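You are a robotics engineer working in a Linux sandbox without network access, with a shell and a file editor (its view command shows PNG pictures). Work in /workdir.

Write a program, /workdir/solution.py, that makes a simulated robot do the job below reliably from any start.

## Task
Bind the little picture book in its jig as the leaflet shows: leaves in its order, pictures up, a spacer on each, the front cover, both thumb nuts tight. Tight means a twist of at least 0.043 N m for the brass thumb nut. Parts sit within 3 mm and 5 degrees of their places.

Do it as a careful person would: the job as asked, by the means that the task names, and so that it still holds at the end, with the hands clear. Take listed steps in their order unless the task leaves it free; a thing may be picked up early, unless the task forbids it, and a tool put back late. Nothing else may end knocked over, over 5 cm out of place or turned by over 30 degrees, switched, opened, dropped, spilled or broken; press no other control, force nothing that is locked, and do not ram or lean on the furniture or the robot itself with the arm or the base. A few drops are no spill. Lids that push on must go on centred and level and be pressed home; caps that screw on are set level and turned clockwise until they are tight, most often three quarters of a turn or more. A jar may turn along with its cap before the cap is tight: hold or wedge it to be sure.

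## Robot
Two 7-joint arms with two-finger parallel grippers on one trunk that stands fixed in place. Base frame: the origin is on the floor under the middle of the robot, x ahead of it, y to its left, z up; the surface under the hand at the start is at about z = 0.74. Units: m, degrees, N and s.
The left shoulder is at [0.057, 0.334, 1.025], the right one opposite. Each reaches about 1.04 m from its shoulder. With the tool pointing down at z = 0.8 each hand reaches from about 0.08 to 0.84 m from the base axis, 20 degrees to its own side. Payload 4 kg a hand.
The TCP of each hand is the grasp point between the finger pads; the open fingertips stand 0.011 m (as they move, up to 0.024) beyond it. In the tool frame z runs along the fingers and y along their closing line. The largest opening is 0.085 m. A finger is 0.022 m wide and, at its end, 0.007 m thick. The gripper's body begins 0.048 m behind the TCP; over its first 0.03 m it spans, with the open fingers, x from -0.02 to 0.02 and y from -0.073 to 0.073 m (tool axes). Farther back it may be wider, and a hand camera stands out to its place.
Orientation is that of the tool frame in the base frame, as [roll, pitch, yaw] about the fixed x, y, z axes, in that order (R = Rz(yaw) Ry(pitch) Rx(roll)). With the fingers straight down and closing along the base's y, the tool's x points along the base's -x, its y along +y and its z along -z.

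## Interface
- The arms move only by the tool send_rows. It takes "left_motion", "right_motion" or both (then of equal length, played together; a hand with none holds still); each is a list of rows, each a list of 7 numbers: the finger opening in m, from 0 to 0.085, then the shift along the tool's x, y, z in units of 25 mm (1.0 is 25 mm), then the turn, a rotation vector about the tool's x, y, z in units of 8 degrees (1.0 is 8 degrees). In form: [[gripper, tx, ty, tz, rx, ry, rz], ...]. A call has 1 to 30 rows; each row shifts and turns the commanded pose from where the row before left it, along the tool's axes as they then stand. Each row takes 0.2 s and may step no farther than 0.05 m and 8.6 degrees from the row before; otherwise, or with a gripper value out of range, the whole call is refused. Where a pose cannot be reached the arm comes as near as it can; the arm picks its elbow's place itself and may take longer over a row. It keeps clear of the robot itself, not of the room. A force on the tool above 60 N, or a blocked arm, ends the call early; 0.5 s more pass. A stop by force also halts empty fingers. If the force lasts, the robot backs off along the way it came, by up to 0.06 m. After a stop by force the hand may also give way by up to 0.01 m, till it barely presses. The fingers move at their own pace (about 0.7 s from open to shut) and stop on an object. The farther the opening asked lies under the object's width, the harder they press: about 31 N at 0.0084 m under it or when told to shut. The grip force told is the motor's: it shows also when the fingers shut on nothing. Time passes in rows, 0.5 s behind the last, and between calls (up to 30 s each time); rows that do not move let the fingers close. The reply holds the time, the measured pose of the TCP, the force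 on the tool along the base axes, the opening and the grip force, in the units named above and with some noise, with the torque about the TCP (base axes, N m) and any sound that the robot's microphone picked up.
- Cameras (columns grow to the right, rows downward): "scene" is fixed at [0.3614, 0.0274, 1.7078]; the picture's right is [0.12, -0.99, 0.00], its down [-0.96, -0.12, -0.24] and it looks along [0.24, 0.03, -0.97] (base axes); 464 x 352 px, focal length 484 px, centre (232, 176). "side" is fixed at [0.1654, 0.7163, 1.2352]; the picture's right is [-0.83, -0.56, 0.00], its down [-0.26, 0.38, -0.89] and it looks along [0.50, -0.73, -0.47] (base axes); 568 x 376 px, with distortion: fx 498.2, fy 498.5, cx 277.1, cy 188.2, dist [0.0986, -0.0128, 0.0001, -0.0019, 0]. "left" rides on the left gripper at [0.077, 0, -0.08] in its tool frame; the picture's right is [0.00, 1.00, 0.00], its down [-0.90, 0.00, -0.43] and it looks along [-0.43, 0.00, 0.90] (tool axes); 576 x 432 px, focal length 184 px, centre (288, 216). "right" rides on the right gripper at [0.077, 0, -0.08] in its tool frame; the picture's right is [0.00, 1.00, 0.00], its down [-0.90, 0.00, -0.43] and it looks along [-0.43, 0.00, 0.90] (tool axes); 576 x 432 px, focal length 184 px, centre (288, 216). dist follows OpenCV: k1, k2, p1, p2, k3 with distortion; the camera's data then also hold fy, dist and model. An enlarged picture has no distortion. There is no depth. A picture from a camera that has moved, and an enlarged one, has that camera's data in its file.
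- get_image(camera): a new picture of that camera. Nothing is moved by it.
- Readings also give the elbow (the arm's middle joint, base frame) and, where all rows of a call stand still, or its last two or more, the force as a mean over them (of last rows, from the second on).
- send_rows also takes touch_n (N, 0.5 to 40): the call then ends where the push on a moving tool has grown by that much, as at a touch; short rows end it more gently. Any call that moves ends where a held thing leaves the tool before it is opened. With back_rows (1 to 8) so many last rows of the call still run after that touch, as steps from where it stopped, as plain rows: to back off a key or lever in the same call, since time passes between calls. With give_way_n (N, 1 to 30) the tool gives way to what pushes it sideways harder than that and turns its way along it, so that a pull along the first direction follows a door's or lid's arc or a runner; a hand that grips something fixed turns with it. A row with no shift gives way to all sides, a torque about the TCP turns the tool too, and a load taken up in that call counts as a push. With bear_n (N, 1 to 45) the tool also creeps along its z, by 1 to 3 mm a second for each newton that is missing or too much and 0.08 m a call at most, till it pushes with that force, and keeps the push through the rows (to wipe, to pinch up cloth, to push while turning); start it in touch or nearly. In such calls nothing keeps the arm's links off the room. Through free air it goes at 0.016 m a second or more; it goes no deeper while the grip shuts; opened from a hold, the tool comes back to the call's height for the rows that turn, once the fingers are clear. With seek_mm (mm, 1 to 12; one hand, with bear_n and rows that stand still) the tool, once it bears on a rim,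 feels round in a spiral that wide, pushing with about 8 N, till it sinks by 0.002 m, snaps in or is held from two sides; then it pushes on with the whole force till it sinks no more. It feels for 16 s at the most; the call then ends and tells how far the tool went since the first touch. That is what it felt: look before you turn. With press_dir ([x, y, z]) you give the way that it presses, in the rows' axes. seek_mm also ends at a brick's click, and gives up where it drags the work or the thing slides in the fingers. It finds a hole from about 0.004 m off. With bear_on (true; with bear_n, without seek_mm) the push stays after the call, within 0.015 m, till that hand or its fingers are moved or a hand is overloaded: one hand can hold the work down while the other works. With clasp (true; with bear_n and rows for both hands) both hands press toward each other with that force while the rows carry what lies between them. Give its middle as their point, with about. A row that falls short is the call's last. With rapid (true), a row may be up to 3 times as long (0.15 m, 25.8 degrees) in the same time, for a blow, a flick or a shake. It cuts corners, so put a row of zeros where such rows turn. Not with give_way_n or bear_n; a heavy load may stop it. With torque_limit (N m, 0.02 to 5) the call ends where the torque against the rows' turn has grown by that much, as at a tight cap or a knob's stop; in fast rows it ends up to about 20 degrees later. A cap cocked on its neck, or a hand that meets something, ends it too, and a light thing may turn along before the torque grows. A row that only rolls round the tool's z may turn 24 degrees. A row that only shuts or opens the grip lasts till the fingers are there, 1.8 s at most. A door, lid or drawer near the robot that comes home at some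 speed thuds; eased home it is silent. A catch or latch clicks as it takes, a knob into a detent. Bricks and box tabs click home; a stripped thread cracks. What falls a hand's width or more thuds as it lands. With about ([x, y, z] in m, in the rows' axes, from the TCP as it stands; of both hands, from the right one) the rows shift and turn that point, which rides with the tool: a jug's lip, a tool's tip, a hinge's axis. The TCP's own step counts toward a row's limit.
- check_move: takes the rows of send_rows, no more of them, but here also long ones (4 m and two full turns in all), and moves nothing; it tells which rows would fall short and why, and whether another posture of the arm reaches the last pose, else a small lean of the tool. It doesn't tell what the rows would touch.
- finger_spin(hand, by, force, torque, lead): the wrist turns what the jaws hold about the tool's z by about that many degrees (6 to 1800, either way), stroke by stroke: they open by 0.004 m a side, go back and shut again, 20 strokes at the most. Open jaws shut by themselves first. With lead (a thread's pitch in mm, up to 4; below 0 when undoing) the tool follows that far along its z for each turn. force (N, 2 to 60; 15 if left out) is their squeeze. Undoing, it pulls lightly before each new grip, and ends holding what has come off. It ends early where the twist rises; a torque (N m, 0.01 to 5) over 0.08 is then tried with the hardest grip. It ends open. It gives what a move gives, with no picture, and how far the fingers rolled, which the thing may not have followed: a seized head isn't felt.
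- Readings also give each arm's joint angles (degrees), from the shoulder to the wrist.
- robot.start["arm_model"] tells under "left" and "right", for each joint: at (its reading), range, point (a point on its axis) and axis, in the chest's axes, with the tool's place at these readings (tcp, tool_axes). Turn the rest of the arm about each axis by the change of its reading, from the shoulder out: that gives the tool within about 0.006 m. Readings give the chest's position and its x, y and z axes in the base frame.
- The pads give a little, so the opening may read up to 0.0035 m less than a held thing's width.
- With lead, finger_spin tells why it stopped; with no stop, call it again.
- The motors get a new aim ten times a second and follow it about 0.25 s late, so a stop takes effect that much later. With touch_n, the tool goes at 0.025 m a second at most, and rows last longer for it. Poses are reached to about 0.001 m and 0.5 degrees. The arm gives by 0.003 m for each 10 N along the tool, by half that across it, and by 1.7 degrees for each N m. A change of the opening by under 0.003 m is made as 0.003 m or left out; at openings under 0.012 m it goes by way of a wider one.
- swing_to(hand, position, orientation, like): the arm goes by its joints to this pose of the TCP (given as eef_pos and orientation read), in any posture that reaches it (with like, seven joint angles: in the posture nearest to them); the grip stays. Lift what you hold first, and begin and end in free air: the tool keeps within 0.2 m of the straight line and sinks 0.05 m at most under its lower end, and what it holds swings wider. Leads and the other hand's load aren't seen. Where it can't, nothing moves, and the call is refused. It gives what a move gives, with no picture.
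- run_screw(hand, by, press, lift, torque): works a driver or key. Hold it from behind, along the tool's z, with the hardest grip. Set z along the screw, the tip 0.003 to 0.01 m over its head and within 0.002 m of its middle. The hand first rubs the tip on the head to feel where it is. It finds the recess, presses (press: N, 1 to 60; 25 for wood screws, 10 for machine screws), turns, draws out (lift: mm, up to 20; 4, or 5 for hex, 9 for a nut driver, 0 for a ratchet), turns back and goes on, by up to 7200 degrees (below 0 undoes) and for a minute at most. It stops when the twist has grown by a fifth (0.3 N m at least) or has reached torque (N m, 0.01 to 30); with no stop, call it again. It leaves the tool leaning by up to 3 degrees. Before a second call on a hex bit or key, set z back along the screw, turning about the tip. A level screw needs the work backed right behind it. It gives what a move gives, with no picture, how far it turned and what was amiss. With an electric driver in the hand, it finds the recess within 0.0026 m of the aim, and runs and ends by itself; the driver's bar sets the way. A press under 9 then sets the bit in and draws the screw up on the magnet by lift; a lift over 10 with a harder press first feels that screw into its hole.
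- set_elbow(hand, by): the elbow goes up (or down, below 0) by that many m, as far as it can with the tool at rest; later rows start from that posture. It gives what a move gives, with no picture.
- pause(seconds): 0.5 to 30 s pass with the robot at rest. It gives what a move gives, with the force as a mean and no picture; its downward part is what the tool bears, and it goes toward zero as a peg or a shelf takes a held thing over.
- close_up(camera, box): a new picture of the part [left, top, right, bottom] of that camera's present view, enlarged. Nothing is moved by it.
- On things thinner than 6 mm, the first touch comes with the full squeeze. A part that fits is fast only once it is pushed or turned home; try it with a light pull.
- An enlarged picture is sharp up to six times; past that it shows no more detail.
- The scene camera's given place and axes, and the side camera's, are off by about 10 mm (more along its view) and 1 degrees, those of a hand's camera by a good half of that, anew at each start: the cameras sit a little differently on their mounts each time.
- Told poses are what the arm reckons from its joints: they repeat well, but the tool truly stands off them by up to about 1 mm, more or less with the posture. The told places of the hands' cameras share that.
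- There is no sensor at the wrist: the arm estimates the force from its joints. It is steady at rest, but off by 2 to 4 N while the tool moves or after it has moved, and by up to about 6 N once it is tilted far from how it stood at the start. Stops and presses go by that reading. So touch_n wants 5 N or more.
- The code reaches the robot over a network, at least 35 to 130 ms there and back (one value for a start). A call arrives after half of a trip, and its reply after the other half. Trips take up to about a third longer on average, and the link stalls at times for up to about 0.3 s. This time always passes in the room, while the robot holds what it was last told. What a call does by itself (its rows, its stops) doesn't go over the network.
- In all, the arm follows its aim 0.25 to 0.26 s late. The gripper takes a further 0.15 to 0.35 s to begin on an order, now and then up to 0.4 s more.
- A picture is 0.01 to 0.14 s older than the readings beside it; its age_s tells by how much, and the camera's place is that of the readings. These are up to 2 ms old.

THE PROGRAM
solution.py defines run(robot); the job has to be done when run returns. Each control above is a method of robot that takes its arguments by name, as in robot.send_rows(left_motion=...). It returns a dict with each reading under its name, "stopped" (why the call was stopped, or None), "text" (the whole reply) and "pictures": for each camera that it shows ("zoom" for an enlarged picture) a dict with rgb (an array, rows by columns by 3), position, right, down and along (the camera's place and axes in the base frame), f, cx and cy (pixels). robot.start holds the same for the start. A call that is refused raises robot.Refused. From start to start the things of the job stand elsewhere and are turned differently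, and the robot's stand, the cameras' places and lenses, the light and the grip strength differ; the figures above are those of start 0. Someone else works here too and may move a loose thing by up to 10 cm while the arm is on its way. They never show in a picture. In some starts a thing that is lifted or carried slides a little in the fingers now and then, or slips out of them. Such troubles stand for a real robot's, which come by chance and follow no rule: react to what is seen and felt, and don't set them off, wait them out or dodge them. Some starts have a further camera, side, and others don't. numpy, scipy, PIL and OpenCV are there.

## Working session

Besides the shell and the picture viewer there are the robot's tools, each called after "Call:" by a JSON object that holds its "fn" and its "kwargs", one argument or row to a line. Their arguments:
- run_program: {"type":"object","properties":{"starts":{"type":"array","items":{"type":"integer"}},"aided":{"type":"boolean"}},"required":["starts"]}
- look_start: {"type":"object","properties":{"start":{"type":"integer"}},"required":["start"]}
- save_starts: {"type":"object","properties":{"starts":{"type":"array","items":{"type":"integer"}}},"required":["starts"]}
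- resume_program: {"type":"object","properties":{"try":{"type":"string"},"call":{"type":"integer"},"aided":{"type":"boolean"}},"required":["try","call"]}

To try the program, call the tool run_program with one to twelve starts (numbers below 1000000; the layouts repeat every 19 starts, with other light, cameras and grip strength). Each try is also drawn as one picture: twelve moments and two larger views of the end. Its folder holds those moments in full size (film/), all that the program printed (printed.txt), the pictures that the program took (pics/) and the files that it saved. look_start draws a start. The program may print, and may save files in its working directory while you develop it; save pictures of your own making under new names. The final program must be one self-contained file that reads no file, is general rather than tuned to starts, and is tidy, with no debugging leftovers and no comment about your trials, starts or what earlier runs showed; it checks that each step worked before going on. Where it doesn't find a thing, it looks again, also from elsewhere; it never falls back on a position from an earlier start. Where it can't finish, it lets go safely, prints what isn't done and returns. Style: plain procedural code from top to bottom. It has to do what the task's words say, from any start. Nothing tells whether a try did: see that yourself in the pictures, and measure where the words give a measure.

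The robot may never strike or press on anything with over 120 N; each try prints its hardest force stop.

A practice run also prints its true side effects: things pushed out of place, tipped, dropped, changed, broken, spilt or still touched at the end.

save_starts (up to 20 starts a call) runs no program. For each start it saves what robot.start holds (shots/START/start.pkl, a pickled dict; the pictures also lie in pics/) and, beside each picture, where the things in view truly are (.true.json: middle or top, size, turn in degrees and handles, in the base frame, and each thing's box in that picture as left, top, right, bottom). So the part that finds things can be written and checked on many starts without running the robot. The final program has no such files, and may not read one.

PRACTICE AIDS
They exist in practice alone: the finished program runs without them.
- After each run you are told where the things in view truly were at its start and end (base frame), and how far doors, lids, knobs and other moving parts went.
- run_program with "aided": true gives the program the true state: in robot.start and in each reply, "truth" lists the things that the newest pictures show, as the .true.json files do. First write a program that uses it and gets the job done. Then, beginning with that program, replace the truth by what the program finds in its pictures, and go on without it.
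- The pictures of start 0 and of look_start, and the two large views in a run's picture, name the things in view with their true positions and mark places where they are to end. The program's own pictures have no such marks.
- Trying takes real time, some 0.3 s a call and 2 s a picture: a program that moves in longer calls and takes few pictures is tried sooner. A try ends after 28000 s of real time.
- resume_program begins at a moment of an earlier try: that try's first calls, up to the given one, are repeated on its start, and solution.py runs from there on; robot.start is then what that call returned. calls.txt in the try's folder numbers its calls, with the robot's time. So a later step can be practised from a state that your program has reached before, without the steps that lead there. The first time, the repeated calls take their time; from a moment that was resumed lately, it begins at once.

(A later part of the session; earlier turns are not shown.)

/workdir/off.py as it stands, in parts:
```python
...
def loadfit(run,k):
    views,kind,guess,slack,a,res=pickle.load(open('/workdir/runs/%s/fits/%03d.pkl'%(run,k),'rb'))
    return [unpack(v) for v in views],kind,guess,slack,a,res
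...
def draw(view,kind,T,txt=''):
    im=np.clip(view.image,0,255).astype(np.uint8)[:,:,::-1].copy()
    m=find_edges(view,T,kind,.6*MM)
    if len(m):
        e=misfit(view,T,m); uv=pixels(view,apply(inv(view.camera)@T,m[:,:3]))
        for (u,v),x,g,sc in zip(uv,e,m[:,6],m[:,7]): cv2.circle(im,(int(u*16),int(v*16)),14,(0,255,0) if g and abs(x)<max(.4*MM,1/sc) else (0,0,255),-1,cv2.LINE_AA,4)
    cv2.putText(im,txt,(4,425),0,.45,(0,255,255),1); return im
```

```bash
cd /workdir/runs/040_start129 && ls && grep -n "STEP\|PLAN nut\|NUT\|TIP\|PRINT\|fit1[2-9]" log.txt | sed -n 1,140p | cut -c1-220
```

```text
calls.txt
e1041.pkl
e1093.pkl
e1183.pkl
e1244.pkl
e1305.pkl
e1366.pkl
e1428.pkl
e1437.pkl
e596.pkl
e784.pkl
film
film.png
fits
log.txt
pics
printed.txt
s0.pkl
s1.pkl
s2.pkl
s3.pkl
s4.pkl
s5.pkl
s6.pkl
s7.pkl
s8.pkl
s9.pkl
solution.py
122: 143.4 #115 STEP blue 0.0
164: 188.8 #152 STEP spacer 2.0
197: 225.5 #180 STEP pink 4.5
224: 251.1 #202 STEP spacer 6.5
251: 272.5 #224 STEP green 9.0
287: 312.8 #255 STEP spacer 11.0
316: 344.8 #279 STEP yellow 13.5
350: 379.2 #308 STEP spacer 15.5
379: 412.5 #332 STEP cover 18.0
403: 436.0 #353 fit120 measure_jig jig q 1.00 n 182 (760.0 -12.6 761.3|-0.0 -0.1 90.0) d (-0.1 -0.1 -0.1|-0.0 -0.1 -0.0)
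404: 436.0 #354 fit121 in_stack cover q 0.95 n 257 (760.1 -12.6 779.3|0.1 -0.1 90.4) d (0.1 -0.1 -0.0|0.1 -0.1 0.4) jig: (0.1 -0.1 18.0|0.1 -0.1 0.4)
406: 436.0 #354 STEP -20.0
409: 440.0 #357 fit122 measure_jig jig q 1.00 n 238 (760.3 -12.5 761.6|-0.0 0.0 90.0) d (0.1 -0.3 0.3|-0.0 0.0 0.0)
412: 441.9 #360 fit123 fit_top cover q 1.00 n 231 (760.4 -12.5 779.3|-0.3 0.2 90.4) d (0.0 -0.1 -0.3|-0.3 0.2 0.4) jig: (0.0 -0.1 17.7|-0.3 0.2 0.4)
413: 441.9 #360 PLAN nut ('right', 20, 27, [0, 45, -45, 90, -90, 135])
416: 445.4 #363 fit124 pick_nut nut q 0.93 n 67 (638.0 -241.0 740.0|0.0 -0.0 -0.0) d (-0.6 0.8 0.0|0.0 -0.0 -0.0)
423: 451.8 #369 fit125 in_hand nut q 0.71 n 18 (637.7 -240.9 760.3|0.1 0.0 -0.0) d (0.1 0.2 0.0|-0.0 -0.0 -0.0)
426: 455.8 #372 fit126 in_hand nut q 0.75 n 19 (776.1 -22.7 803.6|0.1 0.1 68.0) d (0.2 -0.3 0.0|-0.0 -0.0 -0.0) jig: (-10.1 -15.7 42.0|0.1 0.1 -22.1)
427: 455.8 #373 fit127 measure_jig jig q 1.00 n 88 (760.3 -12.2 761.8|0.0 -0.0 90.0) d (0.4 -0.0 0.2|0.0 -0.0 -0.1)
428: 455.8 #374 TIP [-0.4 -0.1  0. ] z 790.90
432: 460.9 #377 NUTZ (776.5 -10.2 791.3|-0.1 0.1 67.9)
435: 462.5 #380 fit128 in_hand nut q 0.99 n 25 (774.8 -23.3 804.4|0.0 0.1 67.9) d (0.0 0.2 0.0|0.0 -0.0 -0.0) jig: (-11.1 -14.5 42.6|0.0 0.1 -22.1)
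436: 462.5 #381 fit129 measure_jig jig q 1.00 n 90 (760.2 -12.2 761.8|0.0 -0.0 90.0) d (-0.0 0.2 0.0|0.0 -0.0 0.0)
437: 462.5 #382 TIP [0.4 0.4 0. ] z 791.32
442: 468.0 #386 NUTZ (780.9 -11.8 789.1|-0.1 -0.0 68.0)
446: 474.3 #389 PLAN nut ('right', 20, 27, [20])
450: 480.6 #394 fit130 nut_on_post nut q 0.78 n 112 (780.2 -11.9 789.5|0.0 -0.0 -0.0) d (0.0 0.3 2.4|0.0 -0.0 -0.0) jig: (0.3 -20.0 27.7|0.0 -0.0 -90.0)
451: 480.6 #394 NUT gap 5.70
455: 490.8 #399 fit131 nut_on_post nut q 0.76 n 109 (780.2 -11.6 790.1|0.0 -0.0 0.0) d (-0.0 0.3 0.5|0.0 -0.0 0.0) jig: (0.6 -20.0 28.2|0.0 -0.0 -90.0)
456: 490.8 #399 NUT gap 6.23
489: 565.7 #433 fit132 nut_on_post nut q 0.78 n 112 (779.7 -12.4 790.5|0.0 -0.0 -0.0) d (-0.5 -0.9 0.4|0.0 -0.0 -0.0) jig: (-0.3 -19.5 28.7|0.0 -0.0 -90.0)
490: 565.7 #433 NUT gap 6.66
523: 638.5 #467 fit133 nut_on_post nut q 0.82 n 118 (779.6 -12.6 788.6|0.0 -0.0 0.0) d (-0.0 -0.2 -1.9|0.0 -0.0 0.0) jig: (-0.4 -19.5 26.7|0.0 -0.0 -90.0)
524: 638.5 #467 NUT gap 4.74
557: 710.8 #501 fit134 nut_on_post nut q 0.77 n 111 (779.9 -12.9 787.5|0.0 -0.0 0.0) d (0.2 -0.2 -1.1|0.0 -0.0 0.0) jig: (-0.7 -19.7 25.7|0.0 -0.0 -90.0)
558: 710.8 #501 NUT gap 3.65
591: 784.1 #535 fit135 nut_on_post nut q 0.78 n 112 (780.5 -13.0 787.6|0.0 -0.0 0.0) d (0.7 -0.1 0.2|0.0 -0.0 0.0) jig: (-0.8 -20.4 25.8|0.0 -0.0 -90.0)
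592: 784.1 #535 NUT gap 3.80
600: 798.1 #544 fit136 nut_on_post nut q 0.69 n 99 (780.5 -12.2 786.9|0.0 -0.0 0.0) d (-0.1 0.8 -0.7|0.0 -0.0 0.0) jig: (-0.0 -20.3 25.1|0.0 -0.0 -90.0)
601: 798.1 #544 NUT gap 3.10
609: 812.0 #553 fit137 nut_on_post nut q 0.76 n 109 (780.7 -12.4 786.3|0.0 -0.0 -0.0) d (0.3 -0.2 -0.7|0.0 -0.0 -0.0) jig: (-0.2 -20.5 24.4|0.0 -0.0 -90.0)
610: 812.0 #553 NUT gap 2.42
618: 826.7 #562 fit138 nut_on_post nut q 0.76 n 110 (780.6 -12.8 787.2|0.0 -0.0 -0.0) d (-0.1 -0.4 0.9|0.0 -0.0 -0.0) jig: (-0.6 -20.4 25.3|0.0 -0.0 -90.0)
619: 826.7 #562 NUT gap 3.33
652: 902.1 #596 fit139 nut_on_post nut q 0.65 n 94 (783.4 -13.9 786.9|0.0 0.0 -0.0) d (2.8 -1.1 -0.2|0.0 0.0 -0.0) jig: (-1.7 -23.2 25.1|0.0 0.0 -90.0)
653: 902.1 #596 NUT gap 3.10
654: 902.1 #596 PRINT Setback: the thumb nut does not get tight
663: 920.6 #606 fit140 measure_jig jig q 1.00 n 238 (760.4 -12.9 761.5|-0.0 -0.0 90.0) d (-0.7 -0.2 -0.3|-0.0 -0.0 -0.0)
666: 922.5 #609 fit141 fit_top cover q 0.98 n 238 (764.4 -12.8 782.5|-0.5 -1.5 89.2) d (0.1 -4.0 3.0|-0.5 -1.5 -0.8) jig: (0.1 -4.0 21.0|-0.5 -1.5 -0.8)
682: 945.1 #624 fit142 measure_jig jig q 1.00 n 238 (760.2 -13.1 761.6|-0.0 0.0 90.0) d (-0.1 0.2 0.1|-0.0 0.0 0.0)
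685: 947.0 #627 fit143 fit_top cover q 0.98 n 235 (761.2 -14.6 782.5|-0.4 0.3 88.7) d (-1.6 -0.9 3.0|-0.4 0.3 -1.4) jig: (-1.6 -0.9 21.0|-0.4 0.3 -1.4)
700: 968.8 #641 fit144 measure_jig jig q 1.00 n 238 (760.3 -13.1 761.6|-0.0 0.0 90.0) d (0.0 -0.1 0.0|-0.0 0.0 -0.0)
703: 970.7 #644 fit145 fit_top cover q 1.00 n 230 (760.0 -13.2 779.3|-0.3 0.2 90.3) d (-0.1 0.4 -0.3|-0.3 0.2 0.3) jig: (-0.1 0.4 17.7|-0.3 0.2 0.3)
704: 970.7 #644 PLAN nut ('right', 20, 27, [20])
707: 977.9 #648 fit146 nut_on_post nut q 0.79 n 114 (780.3 -13.2 786.3|0.0 -0.0 -0.0) d (-0.1 -0.1 -0.6|0.0 -0.0 -0.0) jig: (-0.1 -19.9 24.7|0.0 -0.0 -90.0)
708: 977.9 #648 NUT gap 2.66
712: 988.3 #653 fit147 nut_on_post nut q 0.72 n 104 (780.1 -12.7 786.4|0.0 -0.0 -0.0) d (-0.2 0.4 0.2|0.0 -0.0 -0.0) jig: (0.4 -19.8 24.8|0.0 -0.0 -90.0)
713: 988.3 #653 NUT gap 2.83
746:1059.9 #687 fit148 nut_on_post nut q 0.80 n 115 (780.2 -12.7 785.5|0.0 -0.0 0.0) d (0.1 -0.0 -0.9|0.0 -0.0 0.0) jig: (0.3 -19.8 23.9|0.0 -0.0 -90.0)
747:1059.9 #687 NUT gap 1.94
780:1132.2 #721 fit149 nut_on_post nut q 0.78 n 112 (780.1 -13.5 786.7|0.0 -0.0 -0.0) d (-0.1 -0.7 1.2|0.0 -0.0 -0.0) jig: (-0.4 -19.7 25.2|0.0 -0.0 -90.0)
781:1132.2 #721 NUT gap 3.15
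814:1203.3 #755 fit150 nut_on_post nut q 0.79 n 114 (781.5 -13.8 787.4|0.0 -0.0 0.0) d (1.4 -0.3 0.7|0.0 -0.0 0.0) jig: (-0.7 -21.1 25.8|0.0 -0.0 -90.0)
815:1203.3 #755 NUT gap 3.84
843:1264.8 #784 fit151 nut_on_post nut q 0.00 n 2 (781.5 -13.8 787.4|0.0 0.0 0.0) d (0.0 0.0 0.0|0.0 0.0 0.0) jig: (-0.7 -21.1 25.8|0.0 0.0 -90.0)
844:1264.8 #784 NUT gap None
845:1264.8 #784 PRINT Setback: the thumb nut is not on its post
855:1283.2 #795 fit152 measure_jig jig q 0.89 n 211 (761.2 -13.6 761.6|-0.0 -0.0 89.2) d (-0.6 -0.9 0.0|-0.0 -0.0 -0.8)
858:1285.1 #798 fit153 fit_top cover q 0.14 n 32 (761.2 -17.0 783.5|0.8 2.0 88.9) d (-3.4 -0.0 3.9|0.8 2.0 -0.3) jig: (-3.4 -0.0 21.9|0.8 2.0 -0.3)
860:1285.1 #799 PLAN nut ('right', 20, 27, [20])
864:1294.0 #804 fit154 nut_on_post nut q 0.00 n 0 (781.2 -13.9 786.9|0.0 0.0 0.0) d (0.0 0.0 0.0|0.0 0.0 0.0) jig: (-0.0 -20.0 25.3|0.0 0.0 -89.2)
865:1294.0 #804 NUT gap None
871:1300.6 #810 fit155 spot nut q 0.96 n 69 (592.0 -128.9 738.5|-0.0 -0.0 -0.0) d (-0.5 1.6 1.5|-0.0 -0.0 -0.0)
872:1300.6 #811 fit156 spot nut q 0.00 n 12 (646.5 58.5 737.0|0.0 0.0 0.0) d (0.0 0.0 0.0|0.0 0.0 0.0)
873:1300.6 #811 fit157 spot nut q 0.00 n 14 (646.5 58.5 737.0|0.0 0.0 0.0) d (0.0 0.0 0.0|0.0 0.0 0.0)
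874:1300.6 #811 fit158 spot nut q 0.31 n 22 (640.0 58.2 743.5|177.2 90.0 174.2) d (-0.5 -0.3 -0.5|3.0 0.0 0.0)
875:1300.6 #811 fit159 spot nut q 0.00 n 14 (641.3 55.5 743.0|-30.0 90.0 0.0) d (0.0 0.0 0.0|0.0 0.0 0.0)
876:1300.6 #811 fit160 spot nut q 0.00 n 13 (643.5 53.3 743.0|-60.0 90.0 0.0) d (-0.0 0.0 0.0|-0.0 0.0 0.0)
877:1300.6 #811 fit161 spot nut q 0.00 n 13 (646.5 52.5 743.0|-90.0 90.0 0.0) d (0.0 0.0 0.0|-0.0 0.0 0.0)
878:1300.6 #811 fit162 spot nut q 0.00 n 7 (649.5 53.3 743.0|-120.0 90.0 0.0) d (0.0 0.0 -0.0|-0.0 0.0 0.0)
879:1300.6 #811 fit163 spot nut q 0.08 n 6 (652.2 55.0 743.0|-178.0 90.0 -25.9) d (0.0 0.1 -0.7|-2.1 0.0 -0.0)
882:1302.3 #814 fit164 spot nut q 0.53 n 38 (596.2 -136.8 756.2|0.0 -0.0 0.0) d (-2.3 2.7 -0.8|0.0 -0.0 0.0)
883:1302.3 #814 fit165 spot nut q 1.00 n 72 (593.4 -131.5 743.9|0.0 -0.0 0.0) d (-5.1 8.0 -13.1|0.0 -0.0 0.0)
884:1302.3 #814 fit166 spot nut q 0.38 n 29 (590.5 -138.2 760.4|174.1 90.0 178.6) d (2.6 1.3 -2.0|-4.5 0.0 0.0)
885:1302.3 #814 fit167 spot nut q 0.46 n 34 (592.8 -142.7 764.8|-171.1 90.0 -139.1) d (-1.8 0.1 -0.6|-2.0 0.0 -0.0)
886:1302.3 #814 fit168 spot nut q 0.32 n 24 (594.5 -143.1 762.3|1.7 90.0 63.3) d (0.7 1.7 0.8|-1.6 -0.0 0.0)
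887:1302.3 #814 fit169 spot nut q 0.42 n 32 (597.7 -144.3 763.1|-72.2 90.0 25.4) d (-0.1 0.8 1.2|-7.6 -0.0 -0.0)
888:1302.3 #814 fit170 spot nut q 0.64 n 49 (597.2 -138.8 753.8|-9.7 90.0 107.7) d (9.2 0.8 7.2|2.6 -0.0 -0.0)
889:1302.3 #814 fit171 spot nut q 0.36 n 27 (601.8 -141.3 762.2|23.7 90.0 165.0) d (0.8 -0.1 2.2|8.7 -0.0 0.0)
890:1302.3 #815 fit172 spot nut q 0.00 n 13 (648.0 31.5 757.0|0.0 0.0 0.0) d (0.0 0.0 0.0|0.0 0.0 0.0)
891:1302.3 #815 fit173 spot nut q 0.00 n 14 (648.0 31.5 757.0|0.0 0.0 0.0) d (0.0 0.0 0.0|0.0 0.0 0.0)
892:1302.3 #815 fit174 spot nut q 0.28 n 19 (641.1 32.1 763.1|180.0 90.0 177.8) d (-0.1 0.6 -0.9|2.1 0.0 0.0)
893:1302.3 #815 fit175 spot nut q 0.00 n 14 (642.8 28.5 763.0|-30.0 90.0 0.0) d (0.0 0.0 0.0|0.0 0.0 0.0)
894:1302.3 #815 fit176 spot nut q 0.00 n 12 (645.0 26.3 763.0|-60.0 90.0 0.0) d (0.0 -0.0 0.0|-0.0 0.0 0.0)
895:1302.3 #815 fit177 spot nut q 0.00 n 14 (648.0 25.5 763.0|-90.0 90.0 0.0) d (0.0 0.0 0.0|-0.0 0.0 0.0)
896:1302.3 #815 fit178 spot nut q 0.00 n 11 (651.0 26.3 763.0|-120.0 90.0 0.0) d (0.0 0.0 0.0|-0.0 0.0 0.0)
897:1302.3 #815 fit179 spot nut q 0.11 n 8 (653.3 28.4 763.5|179.2 90.0 -24.0) d (-0.5 -0.0 -0.1|-6.8 0.0 -0.0)
900:1304.4 #818 fit180 spot nut q 0.39 n 28 (602.1 -148.8 776.9|-0.0 0.0 -0.0) d (-0.9 1.2 -0.1|-0.0 0.0 -0.0)
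901:1304.4 #818 fit181 spot nut q 1.00 n 72 (593.4 -131.6 744.1|0.0 0.0 0.0) d (-9.6 18.4 -32.9|0.0 0.0 0.0)
902:1304.4 #818 fit182 spot nut q 0.37 n 28 (595.3 -149.3 785.8|2.7 90.0 6.5) d (-2.8 0.7 -1.7|-3.9 -0.0 0.0)
903:1304.4 #818 fit183 spot nut q 0.36 n 27 (597.5 -151.8 785.5|-171.8 90.0 -142.8) d (-2.5 1.2 0.4|1.0 0.0 -0.0)
904:1304.4 #818 fit184 spot nut q 0.33 n 25 (599.3 -154.8 784.6|171.0 90.0 -127.3) d (-1.6 0.8 -0.0|-1.7 0.0 0.0)
905:1304.4 #818 fit185 spot nut q 0.33 n 25 (601.3 -154.0 781.2|-178.3 90.0 -92.7) d (1.8 1.7 2.0|4.4 0.0 0.0)
906:1304.4 #818 fit186 spot nut q 0.34 n 26 (604.7 -154.4 783.3|-142.6 90.0 -26.8) d (-0.3 0.7 1.3|4.2 0.0 -0.0)
907:1304.4 #818 fit187 spot nut q 0.33 n 25 (608.4 -150.0 781.3|-179.2 90.0 -26.6) d (1.7 -2.7 1.4|-2.6 0.0 -0.0)
908:1304.4 #819 fit188 spot nut q 0.00 n 13 (649.5 6.0 777.0|0.0 0.0 0.0) d (0.0 0.0 0.0|0.0 0.0 0.0)
909:1304.4 #819 fit189 spot nut q 0.00 n 13 (649.5 6.0 777.0|0.0 0.0 0.0) d (0.0 0.0 0.0|0.0 0.0 0.0)
910:1304.4 #819 fit190 spot nut q 0.26 n 17 (642.5 5.7 783.1|178.9 90.0 176.7) d (-0.1 -0.3 -1.0|2.2 0.0 0.0)
911:1304.4 #819 fit191 spot nut q 0.00 n 13 (644.3 3.0 783.0|-30.0 90.0 0.0) d (0.0 -0.0 0.0|0.0 0.0 0.0)
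912:1304.4 #819 fit192 spot nut q 0.00 n 13 (646.5 0.8 783.0|-60.0 90.0 0.0) d (0.0 0.0 0.0|-0.0 0.0 0.0)
913:1304.4 #819 fit193 spot nut q 0.00 n 13 (649.5 -0.0 783.0|-90.0 90.0 0.0) d (0.0 0.0 0.0|-0.0 0.0 0.0)
914:1304.4 #819 fit194 spot nut q 0.00 n 9 (652.5 0.8 783.0|-120.0 90.0 0.0) d (0.0 -0.0 0.0|-0.0 0.0 0.0)
915:1304.4 #819 fit195 spot nut q 0.00 n 12 (654.7 3.0 783.0|-150.0 90.0 0.0) d (0.0 0.0 0.0|-0.0 0.0 0.0)
919:1307.6 #823 fit196 spot nut q 0.83 n 60 (591.8 -129.1 738.0|-0.0 -0.0 -0.0) d (-0.7 -0.1 1.0|-0.0 -0.0 -0.0)
920:1307.6 #823 fit197 spot nut q 0.89 n 64 (593.1 -130.0 743.9|0.0 -0.0 -0.0) d (0.6 -1.0 6.9|0.0 -0.0 -0.0)
921:1307.6 #823 fit198 spot nut q 0.42 n 32 (586.5 -128.7 745.5|3.5 90.0 1.9) d (-2.5 0.3 0.0|1.6 -0.0 0.0)
922:1307.6 #823 fit199 spot nut q 0.43 n 33 (586.1 -131.4 745.3|1.4 90.0 28.8) d (-2.3 1.1 -0.7|2.6 -0.0 -0.0)
1702:1515.7 #1029 PLAN nut ('right', 20, 27, [45, 0, 90, -45, 135, -90])
1716:1532.9 #1041 PRINT Setback: the thumb nut cannot be made out in the fingers
1721:1538.3 #1044 NUTZ (593.1 -129.4 740.0|-0.2 -0.3 104.7)
1735:1558.3 #1058 PLAN nut ('right', 20, 27, [20])
1740:1567.5 #1063 NUT gap None
1767:1589.6 #1090 PLAN nut ('right', 20, 27, [45, 0, 90, -45, 135, -90])
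1771:1596.3 #1093 PRINT Setback: the thumb nut is not where it was
1785:1615.1 #1107 PLAN nut ('right', 20, 27, [20])
1790:1624.2 #1112 NUT gap None
1823:1659.5 #1144 NUTZ (592.1 -130.8 740.1|-0.5 0.7 16.5)
1851:1681.6 #1171 PLAN nut ('right', 20, 27, [45, 0, 90, -45, 135, -90])
1865:1697.2 #1183 PRINT Setback: the thumb nut cannot be made out in the fingers
1870:1704.2 #1186 NUTZ (592.6 -129.9 740.4|-0.2 -0.2 60.1)
1884:1722.9 #1200 PLAN nut ('right', 20, 27, [20])
1889:1732.0 #1205 NUT gap None
1916:1754.2 #1232 PLAN nut ('right', 20, 27, [45, 0, 90, -45, 135, -90])
1930:1771.2 #1244 PRINT Setback: the thumb nut cannot be made out in the fingers
1935:1776.8 #1247 NUTZ (592.6 -130.0 739.9|0.0 0.1 105.6)
1949:1795.5 #1261 PLAN nut ('right', 20, 27, [20])
1954:1804.3 #1266 NUT gap None
1988:1826.7 #1293 PLAN nut ('right', 20, 27, [45, 0, 90, -45, 135, -90])
2002:1846.3 #1305 PRINT Setback: the thumb nut cannot be made out in the fingers
2007:1851.7 #1308 NUTZ (592.8 -130.1 740.4|0.2 -0.0 150.0)
```

```bash
cd /workdir/runs/040_start129 && sed -n 438,560p log.txt | cut -c1-190
```

```text
 463.9 #383   mv r 1 (778.8 -17.6 828.1|180.0 -26.9 67.9) err [ 0.21 -0.46 -0.19] F [-0.6, -0.1, -2.0] w 0.0136 19.9  
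 464.9 #384   mv r 2 (778.4 -17.7 821.8|-179.9 -27.0 67.9) err [-0.19 -0.56 -0.49] F [0.1, -1.0, -0.6] w 0.0136 19.7  
 467.2 #385   mv r 8 (778.9 -17.1 818.5|-180.0 -27.1 68.0) err [ 0.14 -0.46  3.27] F [-3.0, -2.2, 2.5] w 0.0136 19.7 {'touch_n': 6} 
 468.0 #386   mv r 1 (778.9 -17.1 818.6|-180.0 -27.0 68.0) err [0.  0.  0.1] F [-2.1, -1.6, -0.7] w 0.0136 19.7  
 468.0 #386 NUTZ (780.9 -11.8 789.1|-0.1 -0.0 68.0)
 471.8 #387   mv r 16 (775.4 -9.9 818.5|-179.9 -26.8 -28.0) err [-0.43 -0.71  0.49] F [-0.3, -1.5, -1.4] w 0.0136 19.4  
 473.2 #388   mv r 2 (775.4 -9.9 818.6|-179.9 -26.8 -27.9) err [-0.38 -0.64  0.54] F [-0.2, -0.8, -1.3] w 0.0239 0.1  
 474.3 #389   mv r 2 (774.9 -8.9 832.8|-179.9 -26.7 -27.9) err [-0.85  0.42 -0.26] F [0.0, -1.3, -1.9] w 0.0239 0.0  
 474.3 #389 PLAN nut ('right', 20, 27, [20])
 475.8 #390   mv r 1 (775.3 -9.4 839.0|-179.9 -26.8 -27.9) err [0.26 0.06 0.6 ] F [-0.8, 0.2, -3.0] w 0.0267 0.0  
 476.6 #391   mv r 1 (775.3 -9.4 838.9|-179.9 -26.8 -27.9) err [0.23 0.05 0.44] F [-0.9, 0.2, -3.1] w 0.0267 0.0  
 480.6 #393   mv r 16 (776.9 -17.7 838.9|180.0 -27.0 68.2) err [-1.08 -0.17  0.39] F [-0.3, 0.0, -2.5] w 0.0267 0.1  
 480.6 #394 fit130 nut_on_post nut q 0.78 n 112 (780.2 -11.9 789.5|0.0 -0.0 -0.0) d (0.0 0.3 2.4|0.0 -0.0 -0.0) jig: (0.3 -20.0 27.7|0.0 -0.0 -90.0)
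 480.6 #394 NUT gap 5.70
 482.9 #395   mv r 7 (777.6 -17.2 819.0|180.0 -27.0 68.0) err [-0.42  0.07  0.2 ] F [-0.4, -2.4, -1.1] w 0.0267 0.0 {'touch_n': 6} 
 486.7 #396   mv r 16 (773.9 -9.0 820.1|-179.7 -26.9 -28.1) err [-1.18  0.12  1.28] F [0.8, -1.6, -1.4] w 0.0267 0.1  
 490.8 #398   mv r 16 (776.1 -16.6 819.0|179.8 -27.0 68.1) err [-1.88  0.78  0.05] F [0.1, -1.0, -1.8] w 0.0267 0.1  
 490.8 #399 fit131 nut_on_post nut q 0.76 n 109 (780.2 -11.6 790.1|0.0 -0.0 0.0) d (-0.0 0.3 0.5|0.0 -0.0 0.0) jig: (0.6 -20.0 28.2|0.0 -0.0 -90.0)
 490.8 #399 NUT gap 6.23
 491.9 #400   mv r 1 (776.3 -16.9 819.4|179.7 -27.0 68.0) err [-1.49  0.41  0.45] F [0.1, -0.9, -1.9] w 0.0267 0.0  
 492.7 #401   mv r 1 (777.5 -17.3 819.3|179.8 -27.0 68.0) err [-0.5  -0.35  0.96] F [-0.6, 0.0, -0.4] w 0.0267 0.0  
 494.2 #402   mv r 2 (777.3 -17.3 819.3|179.6 -27.0 68.0) err [-0.65 -0.32  0.87] F [2.2, -0.6, 0.2] w 0.014 26.0  
 498.0 #403   mv r 16 (774.0 -9.8 819.4|-179.7 -26.9 -28.1) err [-0.99 -1.09  0.88] F [2.8, -0.6, 2.1] w 0.014 25.7  
 499.6 #404   mv r 2 (773.5 -9.2 819.1|179.8 -27.1 -27.9) err [-1.4  -0.38  0.49] F [-0.2, 0.0, -2.1] w 0.0239 0.0  
 503.7 #405   mv r 17 (775.6 -17.8 819.2|-179.7 -27.0 68.0) err [-2.46 -0.56  0.54] F [-0.9, -0.6, -1.5] w 0.0239 0.1  
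 504.5 #406   mv r 1 (776.8 -17.5 818.7|-179.7 -27.0 67.9) err [-1.2  -0.55  0.58] F [-1.1, 0.3, -2.6] w 0.0239 0.2  
 506.6 #407   mv r 2 (776.9 -18.0 818.9|-179.9 -27.0 67.9) err [-0.98 -1.    0.72] F [2.1, -0.3, -2.5] w 0.0136 24.0  
 510.5 #408   mv r 16 (773.9 -9.7 818.3|179.9 -26.8 -28.0) err [-1.02 -1.1   0.05] F [2.0, 0.5, 1.7] w 0.0136 23.6  
 511.9 #409   mv r 2 (773.2 -9.6 818.4|179.9 -27.0 -28.0) err [-1.62 -0.89  0.14] F [-1.4, -0.9, -1.0] w 0.0237 0.0  
 516.7 #410   mv r 17 (776.9 -19.3 819.5|180.0 -27.1 67.9) err [-1.11 -1.96  1.23] F [-2.2, 0.7, -2.7] w 0.0237 0.2  
 518.3 #411   mv r 1 (775.9 -18.0 818.3|-180.0 -27.0 67.9) err [-2.1  -1.05  0.39] F [-1.4, 0.7, -1.9] w 0.0237 0.1  
 519.7 #412   mv r 2 (776.5 -18.0 818.0|179.8 -27.1 67.9) err [-1.29 -0.95  0.05] F [0.2, 0.2, -0.4] w 0.014 26.2  
 523.6 #413   mv r 16 (773.5 -9.6 817.9|179.9 -26.7 -28.2) err [-1.39 -1.13 -0.05] F [-1.6, -2.2, 1.0] w 0.0136 25.3  
 525.0 #414   mv r 2 (773.5 -9.6 817.9|179.8 -26.7 -28.2) err [-1.25 -1.01 -0.05] F [-2.3, -2.1, 0.8] w 0.0239 0.1  
 529.8 #415   mv r 17 (777.1 -19.0 818.7|-179.7 -27.1 67.8) err [-0.81 -1.61  0.76] F [0.8, 0.9, -1.7] w 0.0239 0.0  
 530.6 #416   mv r 1 (777.0 -17.7 819.1|-179.7 -27.1 67.8) err [-1.   -0.75  1.4 ] F [-2.1, -0.5, -1.6] w 0.0239 0.1  
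 532.1 #417   mv r 2 (777.2 -18.0 818.9|-179.7 -27.1 67.8) err [-0.7  -0.98  1.06] F [-1.6, 0.4, -1.6] w 0.014 24.7  
 535.9 #418   mv r 16 (774.2 -10.3 818.9|-179.9 -26.8 -28.2) err [-0.69 -1.66  0.96] F [0.9, -1.3, -0.1] w 0.014 24.2  
 537.3 #419   mv r 2 (773.8 -10.0 818.4|-179.9 -26.8 -28.1) err [-1.03 -1.19  0.36] F [-1.6, -0.6, -1.2] w 0.0239 0.0  
 541.4 #420   mv r 17 (775.7 -17.9 818.5|-179.9 -26.9 68.0) err [-2.44 -0.64  0.43] F [-2.2, -0.1, -2.2] w 0.0239 0.0  
 542.2 #421   mv r 1 (776.8 -18.3 818.5|-179.9 -26.9 67.9) err [-1.2  -1.35  1.02] F [-0.3, 0.1, -2.2] w 0.0239 0.1  
 543.6 #422   mv r 2 (776.7 -18.5 818.6|179.9 -27.0 67.9) err [-1.18 -1.42  1.02] F [3.5, -0.3, -1.4] w 0.0136 21.0  
 547.5 #423   mv r 16 (773.7 -10.5 818.5|-179.9 -26.9 -28.4) err [-1.1  -1.93  0.81] F [3.5, -1.4, 0.7] w 0.0132 20.6  
 549.1 #424   mv r 2 (773.2 -10.4 817.2|180.0 -26.9 -28.4) err [-1.49 -1.64 -0.57] F [-0.9, 0.1, -1.3] w 0.0239 0.0  
 553.1 #425   mv r 17 (777.1 -18.6 819.0|180.0 -26.9 68.3) err [-1.06 -1.15  1.29] F [-2.0, -1.4, -2.7] w 0.0239 0.2  
 554.0 #426   mv r 1 (777.5 -18.2 818.9|-179.9 -26.8 68.1) err [-0.5  -1.25  1.63] F [-0.3, 0.1, -2.0] w 0.0239 0.0  
 555.4 #427   mv r 2 (777.5 -18.3 818.7|-179.9 -26.8 68.1) err [-0.45 -1.23  1.27] F [-0.3, 0.1, -1.9] w 0.014 24.2  
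 559.3 #428   mv r 16 (774.4 -10.9 818.8|180.0 -27.1 -28.1) err [-0.41 -2.19  1.24] F [4.0, 0.2, 0.0] w 0.0136 24.0  
 560.7 #429   mv r 2 (773.4 -10.7 818.1|180.0 -27.1 -28.1) err [-1.37 -1.77  0.42] F [0.7, -0.5, -2.4] w 0.0239 0.1  
 561.5 #430   mv r 1 (773.5 -10.7 818.2|180.0 -27.1 -28.1) err [-1.13 -1.59  0.48] F [0.8, -0.5, -2.4] w 0.0239 0.0  
 565.7 #432   mv r 17 (777.4 -19.0 818.9|-179.9 -27.1 67.8) err [-1.09 -1.57  1.13] F [-0.3, -0.7, -2.7] w 0.0239 0.0  
 565.7 #433 fit132 nut_on_post nut q 0.78 n 112 (779.7 -12.4 790.5|0.0 -0.0 -0.0) d (-0.5 -0.9 0.4|0.0 -0.0 -0.0) jig: (-0.3 -19.5 28.7|0.0 -0.0 -90.0)
 565.7 #433 NUT gap 6.66
 566.8 #434   mv r 1 (777.3 -18.5 819.1|-179.9 -27.1 67.8) err [-1.08 -0.91  1.21] F [-1.0, -1.5, -3.0] w 0.0239 0.1  
 567.6 #435   mv r 1 (777.1 -18.4 819.9|-179.9 -27.1 67.8) err [-0.38 -0.57  1.13] F [-1.1, -2.1, -2.5] w 0.0239 0.0  
 569.3 #436   mv r 2 (777.4 -18.4 820.2|-179.9 -27.1 67.7) err [-0.05 -0.51  1.32] F [-1.6, -1.3, 0.3] w 0.014 19.8  
 573.1 #437   mv r 16 (774.3 -10.7 820.4|-179.8 -26.9 -28.4) err [-0.13 -1.04  1.39] F [1.9, 0.5, 0.9] w 0.014 20.0  
 574.5 #438   mv r 2 (773.1 -10.5 819.2|179.7 -27.1 -28.2) err [-1.31 -0.73  0.05] F [-1.5, -0.7, -0.6] w 0.0237 0.1  
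 578.6 #439   mv r 17 (775.2 -19.6 818.8|-179.8 -27.3 67.9) err [-2.44 -1.53 -0.36] F [0.2, -1.2, -3.1] w 0.0237 0.0  
 579.4 #440   mv r 1 (776.7 -19.0 819.4|-179.9 -26.8 67.8) err [-0.78 -1.17  0.85] F [-0.7, -0.3, -1.7] w 0.0237 0.0  
 580.9 #441   mv r 2 (776.6 -19.0 819.7|179.9 -26.8 67.8) err [-0.81 -1.05  1.06] F [0.0, -0.2, -1.8] w 0.0136 21.0  
 584.8 #442   mv r 16 (773.2 -10.2 819.6|180.0 -27.1 -28.4) err [-1.13 -0.66  0.86] F [3.0, 1.6, 0.8] w 0.0132 20.4  
 586.2 #443   mv r 2 (772.9 -11.4 819.5|180.0 -27.1 -27.9) err [-1.31 -1.8   0.67] F [-0.5, 0.1, -0.7] w 0.0237 0.2  
 590.2 #444   mv r 17 (776.3 -18.9 819.2|-179.9 -26.8 68.0) err [-1.3  -0.63  0.3 ] F [0.3, 0.6, -3.3] w 0.0237 0.1  
 591.1 #445   mv r 1 (776.4 -19.1 819.5|-179.9 -26.8 67.8) err [-1.08 -1.27  1.16] F [0.2, 0.6, -3.2] w 0.0237 0.0  
 592.7 #446   mv r 2 (776.7 -19.3 819.7|-179.9 -26.8 67.8) err [-0.68 -1.34  1.24] F [-0.4, -0.7, -2.0] w 0.0136 20.6  
 596.8 #447   mv r 16 (773.5 -10.5 819.5|-179.7 -26.9 -28.1) err [-0.79 -0.98  0.92] F [0.1, 1.7, -1.3] w 0.0136 20.4  
 598.0 #448   mv r 2 (773.5 -11.0 819.5|179.7 -27.0 -27.9) err [-0.71 -1.39  0.83] F [-0.3, -0.9, -1.1] w 0.0244 0.0  
 602.0 #449   mv r 17 (775.9 -19.7 818.5|180.0 -26.8 67.8) err [-1.66 -1.48 -0.26] F [-2.3, -0.7, -1.8] w 0.0244 0.0  
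 602.9 #450   mv r 1 (775.9 -18.5 818.3|180.0 -26.8 67.7) err [-1.58 -0.67  0.17] F [-1.0, 0.8, -2.5] w 0.0244 0.0  
 604.5 #451   mv r 2 (776.7 -18.9 819.0|179.9 -26.9 68.2) err [-0.63 -1.    0.86] F [-0.4, 0.1, -1.8] w 0.014 20.5  
 608.4 #452   mv r 16 (772.9 -10.5 819.2|-179.7 -27.1 -28.3) err [-1.49 -1.02  0.97] F [0.8, 2.2, 0.1] w 0.014 21.3  
 609.9 #453   mv r 2 (772.9 -11.5 819.2|-179.7 -27.1 -28.3) err [-1.34 -1.92  0.87] F [-0.4, 0.3, -0.8] w 0.0237 0.2  
 613.9 #454   mv r 17 (774.9 -19.2 818.1|-179.9 -27.1 68.0) err [-2.69 -0.95 -0.31] F [-2.0, -0.5, -2.4] w 0.0237 0.0  
 614.8 #455   mv r 1 (775.4 -19.8 818.5|-179.9 -27.1 67.8) err [-2.08 -1.97  0.59] F [-0.8, -0.5, -2.5] w 0.0237 0.1  
 616.4 #456   mv r 2 (776.4 -19.2 818.8|180.0 -27.3 67.8) err [-0.88 -1.17  0.83] F [2.4, 2.3, -0.3] w 0.0136 19.9  
 620.2 #457   mv r 16 (772.9 -10.4 818.7|-179.8 -27.1 -28.0) err [-1.35 -1.01  0.64] F [1.2, 4.5, 0.4] w 0.0132 19.9  
 621.6 #458   mv r 2 (772.7 -11.6 817.5|-179.9 -27.2 -28.1) err [-1.41 -2.11 -0.62] F [0.6, 1.8, -0.5] w 0.0237 0.1  
 625.9 #459   mv r 17 (774.7 -19.7 817.7|-179.7 -26.9 67.9) err [-2.83 -1.31 -0.36] F [-1.1, -0.6, -3.1] w 0.0237 0.1  
 626.7 #460   mv r 1 (778.4 -18.2 818.2|179.7 -27.0 68.1) err [ 0.92 -0.37  0.5 ] F [-1.4, -0.8, -0.3] w 0.0237 0.1  
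 628.1 #461   mv r 2 (778.1 -17.9 818.2|179.7 -27.0 68.1) err [ 0.52 -0.03  0.45] F [-1.2, -1.0, -1.0] w 0.0136 23.9  
 632.1 #462   mv r 16 (775.0 -11.1 817.8|-179.9 -27.2 -28.2) err [ 0.52 -1.24  0.  ] F [-1.5, 1.4, -0.3] w 0.0136 23.9  
 633.5 #463   mv r 2 (775.0 -11.1 817.8|-179.9 -27.2 -28.2) err [ 0.47 -1.12  0.  ] F [-1.8, 0.8, -1.0] w 0.0237 0.0  
 634.4 #464   mv r 1 (775.0 -11.1 817.8|-179.9 -27.2 -28.2) err [ 0.43 -1.    0.  ] F [-1.8, 0.9, -1.1] w 0.0237 0.0  
 638.5 #466   mv r 17 (777.3 -16.4 818.1|179.6 -27.1 68.3) err [-0.65  1.3   0.3 ] F [-0.1, 0.3, -4.2] w 0.0237 0.1  
 638.5 #467 fit133 nut_on_post nut q 0.82 n 118 (779.6 -12.6 788.6|0.0 -0.0 0.0) d (-0.0 -0.2 -1.9|0.0 -0.0 0.0) jig: (-0.4 -19.5 26.7|0.0 -0.0 -90.0)
 638.5 #467 NUT gap 4.74
 639.6 #468   mv r 1 (778.1 -17.0 819.0|179.6 -27.1 68.1) err [0.21 0.57 1.17] F [-0.8, -0.9, -3.5] w 0.0237 0.1  
 640.5 #469   mv r 1 (777.8 -18.3 818.0|179.6 -27.1 68.1) err [ 0.33 -0.29  1.16] F [-0.6, -0.9, -3.3] w 0.0237 0.1  
 641.9 #470   mv r 2 (777.9 -18.4 818.0|-179.9 -27.0 67.9) err [ 0.4  -0.36  1.05] F [-0.9, 1.1, -1.1] w 0.014 24.4  
 645.7 #471   mv r 16 (774.4 -10.8 817.8|-179.8 -26.9 -28.2) err [-0.04 -0.85  0.74] F [-0.6, -1.2, -0.8] w 0.014 24.1  
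 647.2 #472   mv r 2 (774.6 -9.9 817.9|-179.8 -26.9 -28.2) err [0.16 0.14 0.77] F [-0.6, -1.0, -0.6] w 0.0237 0.1  
 651.2 #473   mv r 17 (776.6 -18.8 817.3|179.7 -27.1 68.1) err [-1.02 -0.75  0.09] F [-0.8, 0.6, -0.5] w 0.0237 0.0  
 652.0 #474   mv r 1 (776.9 -19.2 817.8|179.7 -27.1 67.9) err [-0.57 -1.19  1.17] F [-1.4, -0.4, -0.7] w 0.0237 0.1  
 653.5 #475   mv r 2 (776.8 -19.0 817.0|179.7 -27.1 67.9) err [-0.61 -0.87  0.26] F [-1.7, -0.1, -1.7] w 0.0136 20.0  
 657.3 #476   mv r 16 (773.6 -10.9 816.9|-180.0 -26.7 -28.2) err [-0.72 -1.15  0.13] F [0.8, -1.4, 0.5] w 0.0132 19.7  
 658.7 #477   mv r 2 (773.7 -10.9 817.0|179.9 -26.7 -28.1) err [-0.55 -1.04  0.22] F [0.1, -1.3, 0.5] w 0.0239 0.1  
 662.8 #478   mv r 17 (776.3 -18.7 817.2|179.9 -27.0 68.0) err [-1.29 -0.38  0.4 ] F [-1.5, 0.2, -2.4] w 0.0239 0.0  
 663.6 #479   mv r 1 (776.4 -18.5 817.5|179.8 -27.0 67.9) err [-1.07 -0.49  1.09] F [-0.9, 0.1, -0.9] w 0.0237 0.0  
 665.0 #480   mv r 2 (776.7 -18.6 817.1|179.9 -27.0 67.8) err [-0.66 -0.54  0.58] F [-1.4, 0.3, -1.8] w 0.014 24.1  
 668.9 #481   mv r 16 (773.6 -11.0 817.0|-179.8 -27.1 -28.1) err [-0.83 -1.29  0.42] F [1.2, 1.3, 0.3] w 0.0136 23.8  
 670.4 #482   mv r 2 (773.6 -11.4 816.9|-179.8 -27.1 -28.1) err [-0.75 -1.56  0.28] F [-0.5, -0.2, -0.9] w 0.0237 0.0  
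 674.4 #483   mv r 17 (775.4 -19.6 816.6|-179.9 -27.1 67.9) err [-2.2  -1.36 -0.05] F [1.0, -0.2, -3.0] w 0.0237 0.1  
 675.2 #484   mv r 1 (775.6 -19.2 816.4|-179.9 -27.0 67.9) err [-1.87 -1.19  0.2 ] F [0.0, -1.8, -3.4] w 0.0237 0.0  
 676.7 #485   mv r 2 (776.1 -19.5 816.4|179.9 -27.1 67.9) err [-1.18 -1.37  0.18] F [1.6, -0.4, -2.1] w 0.014 25.8  
 680.6 #486   mv r 16 (772.8 -10.7 817.4|-179.9 -26.8 -28.2) err [-1.49 -1.14  1.16] F [0.2, 1.2, -0.9] w 0.014 25.6  
 682.1 #487   mv r 2 (772.5 -11.8 816.6|-179.9 -26.8 -28.3) err [-1.64 -2.13  0.25] F [0.5, 1.5, -1.5] w 0.0237 0.0  
 686.1 #488   mv r 17 (774.6 -19.0 815.8|179.9 -27.0 68.0) err [-2.93 -0.46 -0.58] F [-0.7, 0.1, -0.5] w 0.0237 0.0  
 686.9 #489   mv r 1 (777.7 -19.7 816.9|179.9 -26.9 67.9) err [ 0.23 -1.69  0.91] F [-0.1, -2.5, -2.4] w 0.0237 0.1  
 688.8 #490   mv r 2 (777.6 -19.3 816.9|-179.9 -26.9 67.8) err [ 0.11 -1.12  0.82] F [0.4, -0.6, -1.3] w 0.0132 21.0  
 692.8 #491   mv r 16 (774.4 -10.9 816.6|-179.7 -26.7 -28.0) err [ 0.17 -1.01  0.44] F [-1.4, 1.2, 0.9] w 0.0132 20.5  
 694.2 #492   mv r 2 (775.0 -11.7 817.1|179.8 -26.9 -27.8) err [ 0.75 -1.71  0.9 ] F [0.1, 0.2, -0.7] w 0.0237 0.2  
 698.0 #493   mv r 16 (778.2 -19.2 816.9|-179.6 -27.1 67.9) err [ 0.43 -1.03  0.61] F [-0.1, -0.8, -1.6] w 0.0237 0.1  
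 698.9 #494   mv r 1 (778.0 -19.3 816.9|-179.7 -27.1 67.8) err [ 0.53 -1.29  1.13] F [0.2, 0.6, -3.0] w 0.0237 0.0  
 700.5 #495   mv r 2 (777.8 -18.9 817.2|-179.7 -27.1 67.9) err [ 0.28 -0.76  1.32] F [-1.2, 0.0, -2.0] w 0.014 20.5  
 704.3 #496   mv r 16 (774.4 -10.8 817.1|-179.9 -26.8 -28.4) err [ 0.1  -0.85  1.08] F [-0.7, 2.2, -0.4] w 0.014 20.9  
 705.8 #497   mv r 2 (774.4 -10.8 817.2|-179.9 -26.8 -28.3) err [ 0.09 -0.77  1.08] F [-0.9, 2.1, -1.2] w 0.0237 0.1  
 706.6 #498   mv r 1 (774.4 -10.8 817.1|-179.9 -26.8 -28.3) err [ 0.08 -0.68  0.87] F [-0.9, 2.0, -1.2] w 0.0237 0.0  
 710.8 #500   mv r 17 (778.4 -19.4 817.5|180.0 -27.2 68.1) err [ 0.61 -1.24  1.18] F [0.2, 0.5, -2.4] w 0.0237 0.2  
 710.8 #501 fit134 nut_on_post nut q 0.77 n 111 (779.9 -12.9 787.5|0.0 -0.0 0.0) d (0.2 -0.2 -1.1|0.0 -0.0 0.0) jig: (-0.7 -19.7 25.7|0.0 -0.0 -90.0)
 710.8 #501 NUT gap 3.65
 711.9 #502   mv r 1 (778.5 -19.5 817.7|179.9 -27.1 68.0) err [ 0.65 -1.21  1.26] F [0.2, 0.5, -3.0] w 0.0237 0.2  
 712.7 #503   mv r 1 (778.4 -19.7 816.7|179.9 -27.1 68.0) err [ 0.72 -1.45  0.95] F [0.8, 1.0, -2.1] w 0.0237 0.0  
```

```bash
cd /workdir && cat > /tmp/m.py <<'E'
exec(open('/workdir/off.py').read())
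ims=[]
for k in (130,132,134,137,146,148):
    views,kind,guess,slack,a,res=loadfit('040_start129',k)
    ims.append(np.vstack([cv2.resize(draw(v,kind,res,str(k)),None,fx=.55,fy=.55,interpolation=cv2.INTER_AREA) for v in views]))
cv2.imwrite('/tmp/a.png',np.hstack(ims))
E
python3 /tmp/m.py
```

```text
(no output)
```

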